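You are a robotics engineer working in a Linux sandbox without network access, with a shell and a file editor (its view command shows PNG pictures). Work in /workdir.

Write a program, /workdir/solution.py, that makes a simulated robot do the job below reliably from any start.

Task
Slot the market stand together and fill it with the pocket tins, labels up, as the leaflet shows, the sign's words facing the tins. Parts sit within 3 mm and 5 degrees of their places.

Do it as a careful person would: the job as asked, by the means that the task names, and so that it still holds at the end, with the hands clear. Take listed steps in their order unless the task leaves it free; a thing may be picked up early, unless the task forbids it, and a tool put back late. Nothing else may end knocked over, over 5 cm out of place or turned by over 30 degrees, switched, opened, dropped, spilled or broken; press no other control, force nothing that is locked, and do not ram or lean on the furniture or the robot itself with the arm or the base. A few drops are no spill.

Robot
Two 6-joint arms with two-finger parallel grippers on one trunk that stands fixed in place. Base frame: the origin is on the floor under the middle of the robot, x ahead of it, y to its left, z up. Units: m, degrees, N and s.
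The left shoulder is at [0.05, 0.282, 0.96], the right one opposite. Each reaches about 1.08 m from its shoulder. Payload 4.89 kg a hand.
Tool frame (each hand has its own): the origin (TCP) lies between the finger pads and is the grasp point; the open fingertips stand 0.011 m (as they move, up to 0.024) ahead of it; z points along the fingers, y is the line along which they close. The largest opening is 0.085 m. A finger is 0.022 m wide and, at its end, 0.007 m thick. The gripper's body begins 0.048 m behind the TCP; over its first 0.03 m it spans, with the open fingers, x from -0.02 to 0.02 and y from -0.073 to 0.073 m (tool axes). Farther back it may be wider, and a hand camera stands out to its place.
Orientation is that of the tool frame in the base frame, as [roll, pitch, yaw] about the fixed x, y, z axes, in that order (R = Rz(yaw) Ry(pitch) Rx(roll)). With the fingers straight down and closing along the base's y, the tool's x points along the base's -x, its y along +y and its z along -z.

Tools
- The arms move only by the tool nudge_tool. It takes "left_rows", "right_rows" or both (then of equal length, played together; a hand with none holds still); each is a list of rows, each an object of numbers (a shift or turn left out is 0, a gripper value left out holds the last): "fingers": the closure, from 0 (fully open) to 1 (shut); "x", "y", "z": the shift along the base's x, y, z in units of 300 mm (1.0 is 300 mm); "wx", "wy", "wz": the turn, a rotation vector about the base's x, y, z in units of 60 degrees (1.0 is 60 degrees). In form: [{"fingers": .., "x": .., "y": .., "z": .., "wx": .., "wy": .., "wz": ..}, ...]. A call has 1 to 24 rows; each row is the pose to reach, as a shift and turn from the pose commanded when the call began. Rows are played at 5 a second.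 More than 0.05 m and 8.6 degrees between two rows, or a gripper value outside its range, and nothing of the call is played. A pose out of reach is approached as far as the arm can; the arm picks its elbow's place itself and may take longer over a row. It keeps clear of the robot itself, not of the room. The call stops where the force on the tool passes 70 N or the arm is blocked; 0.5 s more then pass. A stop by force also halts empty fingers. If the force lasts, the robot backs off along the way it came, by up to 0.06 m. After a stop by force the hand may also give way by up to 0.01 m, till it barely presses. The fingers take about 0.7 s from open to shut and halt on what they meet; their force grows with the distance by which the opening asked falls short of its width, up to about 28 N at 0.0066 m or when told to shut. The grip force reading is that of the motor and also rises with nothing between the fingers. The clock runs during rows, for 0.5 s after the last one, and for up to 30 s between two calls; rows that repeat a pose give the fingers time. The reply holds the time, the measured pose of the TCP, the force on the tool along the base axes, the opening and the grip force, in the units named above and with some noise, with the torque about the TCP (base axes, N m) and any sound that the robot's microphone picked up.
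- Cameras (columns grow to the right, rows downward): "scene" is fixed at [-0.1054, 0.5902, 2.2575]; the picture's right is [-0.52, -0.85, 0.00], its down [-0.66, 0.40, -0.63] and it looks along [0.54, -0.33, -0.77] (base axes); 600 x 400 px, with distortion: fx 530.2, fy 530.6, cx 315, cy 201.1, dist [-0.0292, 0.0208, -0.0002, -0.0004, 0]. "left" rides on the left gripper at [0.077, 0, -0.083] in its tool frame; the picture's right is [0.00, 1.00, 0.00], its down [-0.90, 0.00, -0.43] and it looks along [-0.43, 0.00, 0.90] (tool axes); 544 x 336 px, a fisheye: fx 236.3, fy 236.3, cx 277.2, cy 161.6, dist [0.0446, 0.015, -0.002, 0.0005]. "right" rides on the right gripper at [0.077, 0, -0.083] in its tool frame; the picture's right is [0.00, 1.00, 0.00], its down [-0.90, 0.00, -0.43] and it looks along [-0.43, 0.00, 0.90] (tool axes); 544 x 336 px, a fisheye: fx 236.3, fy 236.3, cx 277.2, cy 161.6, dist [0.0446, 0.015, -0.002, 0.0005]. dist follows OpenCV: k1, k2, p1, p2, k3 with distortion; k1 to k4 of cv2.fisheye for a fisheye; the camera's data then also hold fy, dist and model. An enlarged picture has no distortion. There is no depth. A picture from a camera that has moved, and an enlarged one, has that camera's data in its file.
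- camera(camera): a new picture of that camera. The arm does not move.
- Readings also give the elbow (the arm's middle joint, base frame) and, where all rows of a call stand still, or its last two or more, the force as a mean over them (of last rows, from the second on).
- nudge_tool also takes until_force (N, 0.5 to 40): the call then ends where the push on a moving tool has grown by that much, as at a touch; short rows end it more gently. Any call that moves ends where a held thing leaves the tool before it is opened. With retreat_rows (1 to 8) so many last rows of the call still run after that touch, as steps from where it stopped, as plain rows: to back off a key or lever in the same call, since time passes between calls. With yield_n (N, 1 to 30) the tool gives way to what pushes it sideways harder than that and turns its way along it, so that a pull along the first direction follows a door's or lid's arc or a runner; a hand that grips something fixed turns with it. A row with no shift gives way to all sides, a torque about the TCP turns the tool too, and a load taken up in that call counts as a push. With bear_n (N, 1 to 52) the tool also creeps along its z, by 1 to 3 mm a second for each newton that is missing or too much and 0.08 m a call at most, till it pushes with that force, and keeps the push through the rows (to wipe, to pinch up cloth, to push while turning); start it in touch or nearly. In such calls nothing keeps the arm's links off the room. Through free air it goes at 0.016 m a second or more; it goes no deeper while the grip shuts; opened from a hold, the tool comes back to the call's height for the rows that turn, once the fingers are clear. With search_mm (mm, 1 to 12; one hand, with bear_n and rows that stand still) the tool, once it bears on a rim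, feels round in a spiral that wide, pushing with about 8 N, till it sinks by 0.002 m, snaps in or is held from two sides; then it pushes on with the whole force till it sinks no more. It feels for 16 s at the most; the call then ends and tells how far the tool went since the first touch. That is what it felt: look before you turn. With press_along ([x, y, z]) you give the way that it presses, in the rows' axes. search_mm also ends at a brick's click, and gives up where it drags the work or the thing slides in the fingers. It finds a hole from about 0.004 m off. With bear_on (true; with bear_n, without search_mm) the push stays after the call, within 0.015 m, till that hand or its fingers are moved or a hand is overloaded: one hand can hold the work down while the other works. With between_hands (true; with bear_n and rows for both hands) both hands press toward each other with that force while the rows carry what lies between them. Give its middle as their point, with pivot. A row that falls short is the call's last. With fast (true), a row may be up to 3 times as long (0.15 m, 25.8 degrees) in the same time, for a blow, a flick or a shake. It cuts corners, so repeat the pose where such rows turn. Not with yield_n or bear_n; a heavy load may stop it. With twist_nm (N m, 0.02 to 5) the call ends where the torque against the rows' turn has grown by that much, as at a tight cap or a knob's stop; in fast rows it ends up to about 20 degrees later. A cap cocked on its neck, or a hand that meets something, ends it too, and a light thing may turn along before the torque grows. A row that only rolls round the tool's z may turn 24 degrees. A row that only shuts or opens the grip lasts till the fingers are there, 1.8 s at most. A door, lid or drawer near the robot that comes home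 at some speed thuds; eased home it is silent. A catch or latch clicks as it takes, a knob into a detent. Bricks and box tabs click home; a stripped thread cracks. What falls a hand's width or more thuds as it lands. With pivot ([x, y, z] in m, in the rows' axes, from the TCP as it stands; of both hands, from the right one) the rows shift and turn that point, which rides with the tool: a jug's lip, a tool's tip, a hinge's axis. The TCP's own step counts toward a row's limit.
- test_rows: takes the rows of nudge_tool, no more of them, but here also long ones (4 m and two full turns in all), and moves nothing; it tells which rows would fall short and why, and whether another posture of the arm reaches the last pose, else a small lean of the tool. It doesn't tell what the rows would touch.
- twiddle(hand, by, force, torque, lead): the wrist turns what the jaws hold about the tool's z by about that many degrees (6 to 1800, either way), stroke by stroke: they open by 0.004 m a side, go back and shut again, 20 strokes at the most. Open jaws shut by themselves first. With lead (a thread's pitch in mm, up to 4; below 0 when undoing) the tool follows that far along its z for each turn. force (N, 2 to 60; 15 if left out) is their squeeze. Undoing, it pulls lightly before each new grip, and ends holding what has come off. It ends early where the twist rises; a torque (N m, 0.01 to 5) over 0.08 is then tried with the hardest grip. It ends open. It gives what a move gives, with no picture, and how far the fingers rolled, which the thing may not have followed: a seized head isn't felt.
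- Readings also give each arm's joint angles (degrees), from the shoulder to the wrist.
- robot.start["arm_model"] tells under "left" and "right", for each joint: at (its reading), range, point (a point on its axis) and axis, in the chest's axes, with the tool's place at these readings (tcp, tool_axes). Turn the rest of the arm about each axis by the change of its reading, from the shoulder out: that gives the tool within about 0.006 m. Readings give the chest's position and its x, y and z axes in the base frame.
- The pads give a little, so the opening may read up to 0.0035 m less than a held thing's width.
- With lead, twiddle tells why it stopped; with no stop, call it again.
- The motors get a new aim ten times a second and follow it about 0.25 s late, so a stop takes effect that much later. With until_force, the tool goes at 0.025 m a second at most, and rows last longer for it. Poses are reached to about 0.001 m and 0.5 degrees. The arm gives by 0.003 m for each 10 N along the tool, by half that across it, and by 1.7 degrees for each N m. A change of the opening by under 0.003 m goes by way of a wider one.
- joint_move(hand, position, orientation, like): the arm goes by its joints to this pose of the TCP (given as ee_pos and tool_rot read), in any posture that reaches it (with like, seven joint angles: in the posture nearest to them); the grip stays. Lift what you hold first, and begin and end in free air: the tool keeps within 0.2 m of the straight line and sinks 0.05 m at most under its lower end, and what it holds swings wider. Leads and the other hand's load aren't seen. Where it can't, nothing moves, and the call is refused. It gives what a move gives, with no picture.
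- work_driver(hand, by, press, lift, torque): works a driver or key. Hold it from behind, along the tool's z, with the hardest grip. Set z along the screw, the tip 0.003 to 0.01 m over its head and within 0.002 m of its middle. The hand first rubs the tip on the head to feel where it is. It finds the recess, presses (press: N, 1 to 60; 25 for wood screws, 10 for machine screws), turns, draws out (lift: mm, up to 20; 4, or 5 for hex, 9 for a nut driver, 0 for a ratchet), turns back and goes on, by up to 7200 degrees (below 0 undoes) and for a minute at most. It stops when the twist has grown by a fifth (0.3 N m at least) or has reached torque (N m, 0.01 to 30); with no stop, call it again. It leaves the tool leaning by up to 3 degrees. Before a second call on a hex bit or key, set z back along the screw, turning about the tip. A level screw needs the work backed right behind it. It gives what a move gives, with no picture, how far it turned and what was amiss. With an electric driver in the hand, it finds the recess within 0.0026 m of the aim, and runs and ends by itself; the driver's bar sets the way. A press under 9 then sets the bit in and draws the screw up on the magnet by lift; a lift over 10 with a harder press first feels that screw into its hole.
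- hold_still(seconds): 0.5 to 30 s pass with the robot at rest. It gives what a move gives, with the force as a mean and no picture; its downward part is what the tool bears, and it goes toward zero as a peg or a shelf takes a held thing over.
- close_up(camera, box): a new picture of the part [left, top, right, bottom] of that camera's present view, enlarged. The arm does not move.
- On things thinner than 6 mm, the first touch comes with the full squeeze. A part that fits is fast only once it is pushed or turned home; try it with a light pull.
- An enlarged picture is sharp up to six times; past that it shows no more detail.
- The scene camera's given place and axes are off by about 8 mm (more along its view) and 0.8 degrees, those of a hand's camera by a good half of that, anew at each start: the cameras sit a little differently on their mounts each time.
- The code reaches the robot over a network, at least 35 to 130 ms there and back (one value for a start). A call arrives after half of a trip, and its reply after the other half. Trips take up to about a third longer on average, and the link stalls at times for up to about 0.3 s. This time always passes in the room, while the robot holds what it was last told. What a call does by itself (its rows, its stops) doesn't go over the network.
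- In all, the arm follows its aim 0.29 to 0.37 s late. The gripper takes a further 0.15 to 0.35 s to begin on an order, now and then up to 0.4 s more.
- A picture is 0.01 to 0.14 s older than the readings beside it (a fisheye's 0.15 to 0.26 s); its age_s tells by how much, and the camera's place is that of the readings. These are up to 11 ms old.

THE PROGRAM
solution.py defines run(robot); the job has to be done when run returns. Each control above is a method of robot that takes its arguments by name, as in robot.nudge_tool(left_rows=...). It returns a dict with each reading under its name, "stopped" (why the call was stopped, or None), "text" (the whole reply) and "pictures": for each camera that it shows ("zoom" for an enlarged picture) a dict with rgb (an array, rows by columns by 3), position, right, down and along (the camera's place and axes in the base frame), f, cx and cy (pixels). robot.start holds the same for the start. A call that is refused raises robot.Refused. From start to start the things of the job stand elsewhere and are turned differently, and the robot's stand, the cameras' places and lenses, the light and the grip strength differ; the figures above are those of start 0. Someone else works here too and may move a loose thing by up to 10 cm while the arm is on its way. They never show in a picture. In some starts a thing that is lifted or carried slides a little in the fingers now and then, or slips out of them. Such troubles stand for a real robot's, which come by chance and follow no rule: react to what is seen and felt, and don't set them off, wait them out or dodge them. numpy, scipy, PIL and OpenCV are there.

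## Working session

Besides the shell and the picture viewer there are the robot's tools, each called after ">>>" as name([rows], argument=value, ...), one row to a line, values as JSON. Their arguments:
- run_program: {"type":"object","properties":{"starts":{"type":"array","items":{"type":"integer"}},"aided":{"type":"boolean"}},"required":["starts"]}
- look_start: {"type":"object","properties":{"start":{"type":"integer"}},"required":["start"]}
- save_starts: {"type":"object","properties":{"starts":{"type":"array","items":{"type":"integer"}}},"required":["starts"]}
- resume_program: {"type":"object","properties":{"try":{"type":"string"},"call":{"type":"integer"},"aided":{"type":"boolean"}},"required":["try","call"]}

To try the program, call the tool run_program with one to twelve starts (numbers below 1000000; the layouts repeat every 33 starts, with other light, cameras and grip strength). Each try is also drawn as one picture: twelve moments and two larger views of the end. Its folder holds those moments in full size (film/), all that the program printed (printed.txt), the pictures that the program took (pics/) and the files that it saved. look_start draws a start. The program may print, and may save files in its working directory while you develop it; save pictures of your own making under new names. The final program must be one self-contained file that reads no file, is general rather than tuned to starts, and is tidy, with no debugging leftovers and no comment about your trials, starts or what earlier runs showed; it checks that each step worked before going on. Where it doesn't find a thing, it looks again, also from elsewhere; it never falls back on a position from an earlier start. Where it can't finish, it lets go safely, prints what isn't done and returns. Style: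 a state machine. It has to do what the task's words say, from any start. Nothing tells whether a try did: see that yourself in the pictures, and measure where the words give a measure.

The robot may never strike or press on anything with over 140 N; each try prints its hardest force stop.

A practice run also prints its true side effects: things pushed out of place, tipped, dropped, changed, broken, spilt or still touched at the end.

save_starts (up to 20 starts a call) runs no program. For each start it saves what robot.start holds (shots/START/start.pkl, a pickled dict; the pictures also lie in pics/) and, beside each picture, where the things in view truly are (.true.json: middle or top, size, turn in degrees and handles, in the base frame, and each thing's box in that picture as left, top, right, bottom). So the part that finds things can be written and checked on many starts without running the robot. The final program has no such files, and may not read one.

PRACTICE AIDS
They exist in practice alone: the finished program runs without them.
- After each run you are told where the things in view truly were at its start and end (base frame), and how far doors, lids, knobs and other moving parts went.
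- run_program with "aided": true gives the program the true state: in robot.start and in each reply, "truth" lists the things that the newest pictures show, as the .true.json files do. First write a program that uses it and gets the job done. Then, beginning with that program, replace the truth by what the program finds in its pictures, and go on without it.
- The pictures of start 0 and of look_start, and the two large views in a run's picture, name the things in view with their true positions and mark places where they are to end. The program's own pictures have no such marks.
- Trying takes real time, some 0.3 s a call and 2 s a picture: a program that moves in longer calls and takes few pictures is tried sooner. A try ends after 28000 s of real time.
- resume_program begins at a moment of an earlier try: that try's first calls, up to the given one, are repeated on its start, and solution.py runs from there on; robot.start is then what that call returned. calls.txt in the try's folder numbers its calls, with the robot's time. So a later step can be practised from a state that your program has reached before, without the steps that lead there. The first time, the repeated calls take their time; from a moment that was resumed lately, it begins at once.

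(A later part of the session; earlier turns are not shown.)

View /workdir/start0/pics/000_scene.png

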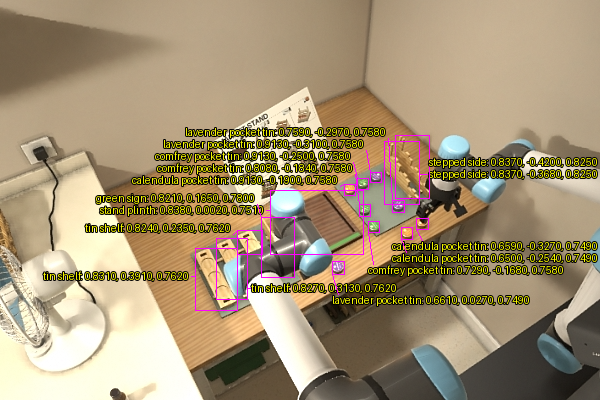

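```bash
cd /workdir && ls runs runs/006_start0 runs/007* && cat runs/006_start0/calls.txt | head -20; cat bev.py tab2.py; python3 - <<'E'
import pickle
d=pickle.load(open('shots/0/start.pkl','rb'))
for k,v in d.items():
    if k not in('pictures',): print(k, str(v)[:1200])
for k,p in d['pictures'].items(): print(k,{a:(b if a!='rgb' else b.shape) for a,b in p.items()})
E
python3 -c "
import json;d=json.load(open('/workdir/shots/0/pics/000_scene.true.json'));print(type(d));[print(x) for x in (d if isinstance(d,list) else d.items())]"
```

```text
runs:
002_start1
004_start3
005_start3
006_start0
007_start0

runs/006_start0:
calls.txt
film
film.png
pics
printed.txt
shots.pkl
solution.py

runs/007_start0:
calls.txt
film
film.png
pics
printed.txt
solution.py
1 2.5 s nudge_tool
2 5.4 s nudge_tool
3 5.5 s close_up
4 7.8 s nudge_tool
5 7.9 s close_up
6 11.7 s nudge_tool
7 11.7 s close_up
8 13.8 s nudge_tool
9 13.9 s close_up
10 16.0 s nudge_tool
11 16.1 s close_up
12 19.6 s nudge_tool
13 23.3 s nudge_tool
14 23.4 s close_up
15 26.3 s nudge_tool
16 26.4 s close_up
17 28.1 s nudge_tool
18 28.1 s close_up
19 30.1 s nudge_tool
20 30.1 s close_up
import pickle,json,numpy as np,cv2,sys
from kin import *
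def projfull(c,X):
    R=np.column_stack([c['right'],c['down'],c['along']]); q=(X-c['position'])@R
    x,y=q[...,0]/q[...,2],q[...,1]/q[...,2]; r=np.hypot(x,y)+1e-9; k=c['dist']
    if c['model']=='fisheye':
        t=np.arctan2(np.hypot(q[...,0],q[...,1]),q[...,2]); s=t*(1+k[0]*t**2+k[1]*t**4+k[2]*t**6+k[3]*t**8)/r*np.sign(q[...,2])
    else: s=1+k[0]*r**2+k[1]*r**4
    return np.stack([c['cx']+c['f']*x*s,c['cy']+c['fy']*y*s],-1)
def truth(s):
    T={}
    for c in ['scene','left','right']:
        for t in json.load(open(f'shots/{s}/pics/000_{c}.true.json'))['things']: T[(t['name'],tuple(t['centre']))]=t
    return list(T.values())
def bev(s,cam,z,res=0.003,xr=(-.9,.7),yr=(-1,.9)):
    d=pickle.load(open(f'shots/{s}/start.pkl','rb')); P=[t for t in truth(s) if t['name']=='stand plinth'][0]; R=Rz(P['yaw']+90)
    xs=np.arange(xr[1],xr[0],-res); ys=np.arange(yr[1],yr[0],-res)
    X=np.array([*P['centre'][:2],z])+xs[:,None,None]*R[:,0]+ys[None,:,None]*R[:,1]
    m=projfull(d['pictures'][cam],X).astype(np.float32); im=cv2.remap(d['pictures'][cam]['rgb'],m[...,0],m[...,1],cv2.INTER_LINEAR)
    for g in np.arange(-1,1,.1):
        i=int((xr[1]-g)/res); j=int((yr[1]-g)/res)
        if 0<=i<im.shape[0]: im[i,::5]=(0,0,255); cv2.putText(im,'%.1f'%g,(1,i),0,.35,(255,0,0))
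        if 0<=j<im.shape[1]: im[::5,j]=(0,0,255); cv2.putText(im,'%.1f'%g,(j-8,10),0,.3,(255,0,0))
    return im
if __name__=='__main__':
    cv2.imwrite('pics/m.png',np.vstack([np.hstack([bev(0,'scene',.74),bev(0,'scene',0)]),np.hstack([bev(2,'scene',.74),bev(2,'scene',0.0)])])[...,::-1])
import json,glob,pickle,numpy as np
np.set_printoptions(precision=3,suppress=True,linewidth=200)
for s in range(40):
    T={}
    for c in ['scene','left','right']:
        for t in json.load(open(f'shots/{s}/pics/000_{c}.true.json'))['things']:
            T[(t['name'],tuple(t['centre']))]=t
    d=pickle.load(open(f'shots/{s}/start.pkl','rb'))
    P=[t for t in T.values() if t['name']=='stand plinth'][0]
    a=np.radians(P['yaw']+90);R=np.array([[np.cos(a),np.sin(a)],[-np.sin(a),np.cos(a)]])
    f=lambda t:(R@(np.array(t['centre'][:2])-P['centre'][:2])*1000).round().astype(int).tolist()
    S=[t for t in T.values() if t['name']=='stepped side']; G=[t for t in T.values() if t['name']=='green sign']
    tins=[t for t in T.values() if t['name'].endswith('tin')]
    print(s,len(T),P['centre'],P['yaw']+90,'side',f(S[0]),S[0]['yaw']-P['yaw'],'sign',f(G[0]),G[0]['yaw']-P['yaw']-90,'tilts',[t['tilt'] for t in tins if t['tilt']], 'x',min(f(t)[0] for t in tins),max(f(t)[0] for t in tins),'y',min(f(t)[1] for t in tins),max(f(t)[1] for t in tins))
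stopped None
text time_s: 0.0
left_ee_pos: [0.5598, 0.2509, 1.0618]
left_tool_rot: [-180.0, 0.0, -180.0]
left_force: [-0.3, 0.2, -0.2]
left_ft_torque: [0.02, 0.03, 0.03]
left_grip_width: 0.0853
left_grip_force: 0.1
left_joint angles: [4.0, 3.6, 0.0, 98.3, 101.9, 90.0, 4.0]
left_elbow: [0.087, 0.4085, 1.3828]
right_ee_pos: [0.5436, -0.2388, 0.9895]
right_tool_rot: [-180.0, 0.0, 180.0]
right_force: [0.2, 0.8, 0.2]
right_ft_torque: [0.02, 0.0, 0.01]
right_grip_width: 0.0849
right_grip_force: 0.1
right_joint angles: [5.5, 5.1, 0.0, 107.7, 112.8, 90.0, 5.5]
right_elbow: [0.0929, -0.4097, 1.3827]
chest position: [0.0001, 0.0001, 0.96]
chest axes: [[1.0, -0.0004, 0.0], [0.0004, 1.0, 0.0], [0.0, 0.0, 1.0]]
time_s 0.0
left_ee_pos [0.5598, 0.2509, 1.0618]
left_tool_rot [-180.0, 0.0, -180.0]
left_force [-0.3, 0.2, -0.2]
left_ft_torque [0.02, 0.03, 0.03]
left_grip_width 0.0853
left_grip_force 0.1
left_joint angles [4.0, 3.6, 0.0, 98.3, 101.9, 90.0, 4.0]
left_elbow [0.087, 0.4085, 1.3828]
right_ee_pos [0.5436, -0.2388, 0.9895]
right_tool_rot [-180.0, 0.0, 180.0]
right_force [0.2, 0.8, 0.2]
right_ft_torque [0.02, 0.0, 0.01]
right_grip_width 0.0849
right_grip_force 0.1
right_joint angles [5.5, 5.1, 0.0, 107.7, 112.8, 90.0, 5.5]
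right_elbow [0.0929, -0.4097, 1.3827]
chest position [0.0001, 0.0001, 0.96]
chest axes [[1.0, -0.0004, 0.0], [0.0004, 1.0, 0.0], [0.0, 0.0, 1.0]]
arm_model {'left': {'at': [3.96, 3.58, 0.0, 98.27, 101.87, 89.98, 3.95], 'range': [[-170.0, 170.0], [-95.0, 112.0], [0.0, 0.0], [2.0, 164.0], [-66.0, 273.0], [-170.0, 170.0], [-175.0, 175.0]], 'point': [[0.06, 0.42, 0.0], [0.0505, 0.2823, 0.0], [0.0505, 0.2823, 0.0], [0.086, 0.4112, 0.4242], [0.4687, 0.3847, 0.3437], [0.46, 0.258, 0.3437], [0.5598, 0.2511, 0.2437]], 'axis': [[0.0, 0.0, -1.0], [0.069, 0.9976, 0.0], [0.0, 0.0, 0.0], [0.069, 0.9976, 0.0], [-0.069, -0.9976, 0.0], [0.9976, -0.069, 0.0003], [-0.0003, 0.0004, 1.0]], 'slides': [False, False, False, False, False, False, False], 'tcp': [0.5598, 0.251, 0.1016], 'tool_axes': [[-1.0, 0.0001, -0.0003], [0.0001, 1.0, -0.0004], [0.0003, -0.0004, -1.0]]}, 'right': {'at': [5.52, 5.05, 0.0, 107.71, 112.76, 90.0, 5.55], 'range': [[-170.0, 170.0], [-95.0, 112.0], [0.0, 0.0], [2.0, 164.0], [-66.0, 273.0], [-170.0, 170.0], [-175.0, 175.0]], 'point': [[0.06, -0.42, 0.0], [0.0467, -0.2826, 0.0], [0.0467, -0.2826, 0.0], [0.0966, -0.4094, 0.4233], [0.4564, -0.3746, 0.2717], [0.4442, -0.2482, 0.2717], [0.5437, -0.2386, 0.1717]], 'axis': [[0.0, 0.0, 1.0], [-0.0962, 0.9954, 0.0], [0.0, 0.0, 0.0], [-0.0962, 0.9954, 0.0], [0.0962, -0.9954, 0.0], [-0.9954, 
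scene {'position': array([-0.1054,  0.5902,  2.2575]), 'right': array([-0.5228, -0.8525,  0.    ]), 'down': array([-0.6599,  0.4047, -0.633 ]), 'along': array([ 0.5396, -0.3309, -0.7741]), 'f': 530.2, 'cx': 315.0, 'cy': 201.1, 'fy': 530.6, 'dist': array([-0.0292,  0.0208, -0.0002, -0.0004,  0.    ]), 'model': 'radial', 'age_s': 0.041, 'rgb': (400, 600, 3)}
right {'position': array([ 0.4681, -0.2399,  1.0735]), 'right': array([-1.e-04,  1.e+00,  4.e-04]), 'down': array([ 9.024e-01, -1.000e-04,  4.308e-01]), 'along': array([ 4.308e-01,  4.000e-04, -9.024e-01]), 'f': 236.3, 'cx': 277.2, 'cy': 161.6, 'fy': 236.3, 'dist': array([ 0.0446,  0.015 , -0.002 ,  0.0005]), 'model': 'fisheye', 'age_s': 0.218, 'rgb': (336, 544, 3)}
left {'position': array([0.4824, 0.2512, 1.1457]), 'right': array([-5.e-04,  1.e+00, -2.e-04]), 'down': array([9.024e-01, 5.000e-04, 4.311e-01]), 'along': array([ 0.4311,  0.    , -0.9024]), 'f': 236.3, 'cx': 277.2, 'cy': 161.6, 'fy': 236.3, 'dist': array([ 0.0446,  0.015 , -0.002 ,  0.0005]), 'model': 'fisheye', 'age_s': 0.169, 'rgb': (336, 544, 3)}
<class 'dict'>
('time_s', 0.0)
('things', [{'name': 'stand plinth', 'centre': [0.838, 0.002, 0.751], 'size': [0.236, 0.236, 0.022], 'yaw': -90.0, 'tilt': 0, 'foot_top_z': [0.74, 0.762], 'box': [270, 190, 363, 254]}, {'name': 'stepped side', 'centre': [0.837, -0.368, 0.825], 'size': [0.009, 0.198, 0.152], 'yaw': -90.0, 'tilt': 0, 'foot_top_z': [0.749, 0.901], 'box': [384, 141, 419, 204]}, {'name': 'stepped side', 'centre': [0.837, -0.42, 0.825], 'size': [0.009, 0.198, 0.152], 'yaw': -90.0, 'tilt': 0, 'foot_top_z': [0.749, 0.901], 'box': [395, 135, 429, 198]}, {'name': 'tin shelf', 'centre': [0.831, 0.391, 0.762], 'size': [0.228, 0.052, 0.011], 'yaw': -2.0, 'tilt': 0, 'foot_top_z': [0.757, 0.768], 'box': [195, 248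, 237, 310]}, {'name': 'calendula pocket tin', 'centre': [0.659, -0.327, 0.749], 'size': [0.04, 0.04, 0.019], 'yaw': 8.0, 'tilt': 0, 'foot_top_z': [0.74, 0.759], 'box': [416, 218, 428, 229]}, {'name': 'calendula pocket tin', 'centre': [0.65, -0.254, 0.749], 'size': [0.04, 0.04, 0.019], 'yaw': -79.0, 'tilt': 0, 'foot_top_z': [0.74, 0.759], 'box': [401, 227, 412, 239]}, {'name': 'calendula pocket tin', 'centre': [0.913, -0.19, 0.758], 'size': [0.04, 0.04, 0.019], 'yaw': -16.0, 'tilt': 0, 'foot_top_z': [0.749, 0.768], 'box': [344, 184, 355, 195]}, {'name': 'tin shelf', 'centre': [0.827, 0.313, 0.762], 'size': [0.228, 0.052, 0.011], 'yaw': -2.0, 'tilt': 0, 'foot_top_z': [0.757, 0.768], 'box': [216, 238, 247, 299]}, {'name': 'comfrey pocket tin', 'centre': [0.729, -0.168, 0.758], 'size': [0.04, 0.04, 0.019], 'yaw': 1.0, 'tilt': 0, 'foot_top_z': [0.749, 0.768], 'box': [368, 221, 379, 232]}, {'name': 'comfrey pocket tin', 'centre': [0.808, -0.184, 0.758], 'size': [0.04, 0.04, 0.019], 'yaw': 25.0, 'tilt': 0, 'foot_top_z': [0.749, 0.768], 'box': [359, 204, 370, 216]}, {'name': 'comfrey pocket tin', 'centre': [0.913, -0.25, 0.758], 'size': [0.04, 0.04, 0.019], 'yaw': 84.0, 'tilt': 0, 'foot_top_z': [0.749, 0.768], 'box': [357, 178, 368, 189]}, {'name': 'tin shelf', 'centre': [0.824, 0.235, 0.762], 'size': [0.228, 0.052, 0.011], 'yaw': -2.0, 'tilt': 0, 'foot_top_z': [0.757, 0.768], 'box': [237, 230, 262, 254]}, {'name': 'lavender pocket tin', 'centre': [0.661, 0.027, 0.749], 'size': [0.04, 0.04, 0.019], 'yaw': -20.0, 'tilt': 0, 'foot_top_z': [0.74, 0.759], 'box': [332, 261, 344, 274]}, {'name': 'lavender pocket tin', 'centre': [0.759, -0.297, 0.758], 'size': [0.04, 0.04, 0.019], 'yaw': 113.0, 'tilt': 0, 'foot_top_z': [0.749, 0.768], 'box': [392, 200, 404, 212]}, {'name': 'lavender pocket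 tin', 'centre': [0.913, -0.31, 0.758], 'size': [0.04, 0.04, 0.019], 'yaw': -176.0, 'tilt': 0, 'foot_top_z': [0.749, 0.768], 'box': [370, 172, 381, 182]}, {'name': 'green sign', 'centre': [0.821, 0.165, 0.78], 'size': [0.228, 0.006, 0.062], 'yaw': -2.0, 'tilt': 0, 'foot_top_z': [0.749, 0.811], 'box': [261, 217, 294, 277]}])
```

```bash
cd /workdir && ls runs/006_start0/pics | head -60 | tr '\n' ' '; python3 - <<'E'
import pickle,numpy as np,cv2
S=pickle.load(open('runs/006_start0/shots.pkl','rb'))
print([(i,s['name'],s['hand'][0],round(s['f'])) for i,s in enumerate(S)])
ims=[S[i]['rgb'][::-1,::-1] for i in (1,9,10,13,14,17)]
cv2.imwrite('pics/m.png',np.vstack([np.hstack(ims[:3]),np.hstack(ims[3:])])[...,::-1])
E
```

```text
000_left.json 000_left.png 000_right.json 000_right.png 000_scene.json 000_scene.png 004_zoom.json 004_zoom.png 006_zoom.json 006_zoom.png 009_zoom.json 009_zoom.png 011_zoom.json 011_zoom.png 013_zoom.json 013_zoom.png 017_zoom.json 017_zoom.png 020_zoom.json 020_zoom.png 022_zoom.json 022_zoom.png 024_zoom.json 024_zoom.png 028_zoom.json 028_zoom.png 030_zoom.json 030_zoom.png 033_zoom.json 033_zoom.png 035_zoom.json 035_zoom.png 038_zoom.json 038_zoom.png 040_zoom.json 040_zoom.png 042_zoom.json 042_zoom.png 046_zoom.json 046_zoom.png 049_zoom.json 049_zoom.png 051_zoom.json 051_zoom.png 053_zoom.json 053_zoom.png 056_zoom.json 056_zoom.png 058_zoom.json 058_zoom.png 061_zoom.json 061_zoom.png 063_zoom.json 063_zoom.png [(0, 'plinth', 'r', 535), (1, 'plinth', 'r', 482), (2, 'plinth', 'r', 397), (3, 'groove', 'r', 1042), (4, 'groove', 'r', 1042), (5, 'plinth', 'r', 482), (6, 'side', 'r', 482), (7, 'fork', 'r', 1259), (8, 'tab', 'r', 1042), (9, 'side', 'r', 597), (10, 'side', 'r', 672), (11, 'side', 'r', 597), (12, 'side', 'r', 535), (13, 'tin', 'r',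 1259), (14, 'sign', 'r', 458), (15, 'sign', 'r', 1042), (16, 'shelf', 'l', 482), (17, 'shelf', 'l', 436), (18, 'sign', 'l', 482), (19, 'shelf', 'l', 397), (20, 'slot', 'l', 821), (21, 'plinth', 'l', 397), (22, 'plinth', 'l', 482), (23, 'plinth', 'l', 482)]
```

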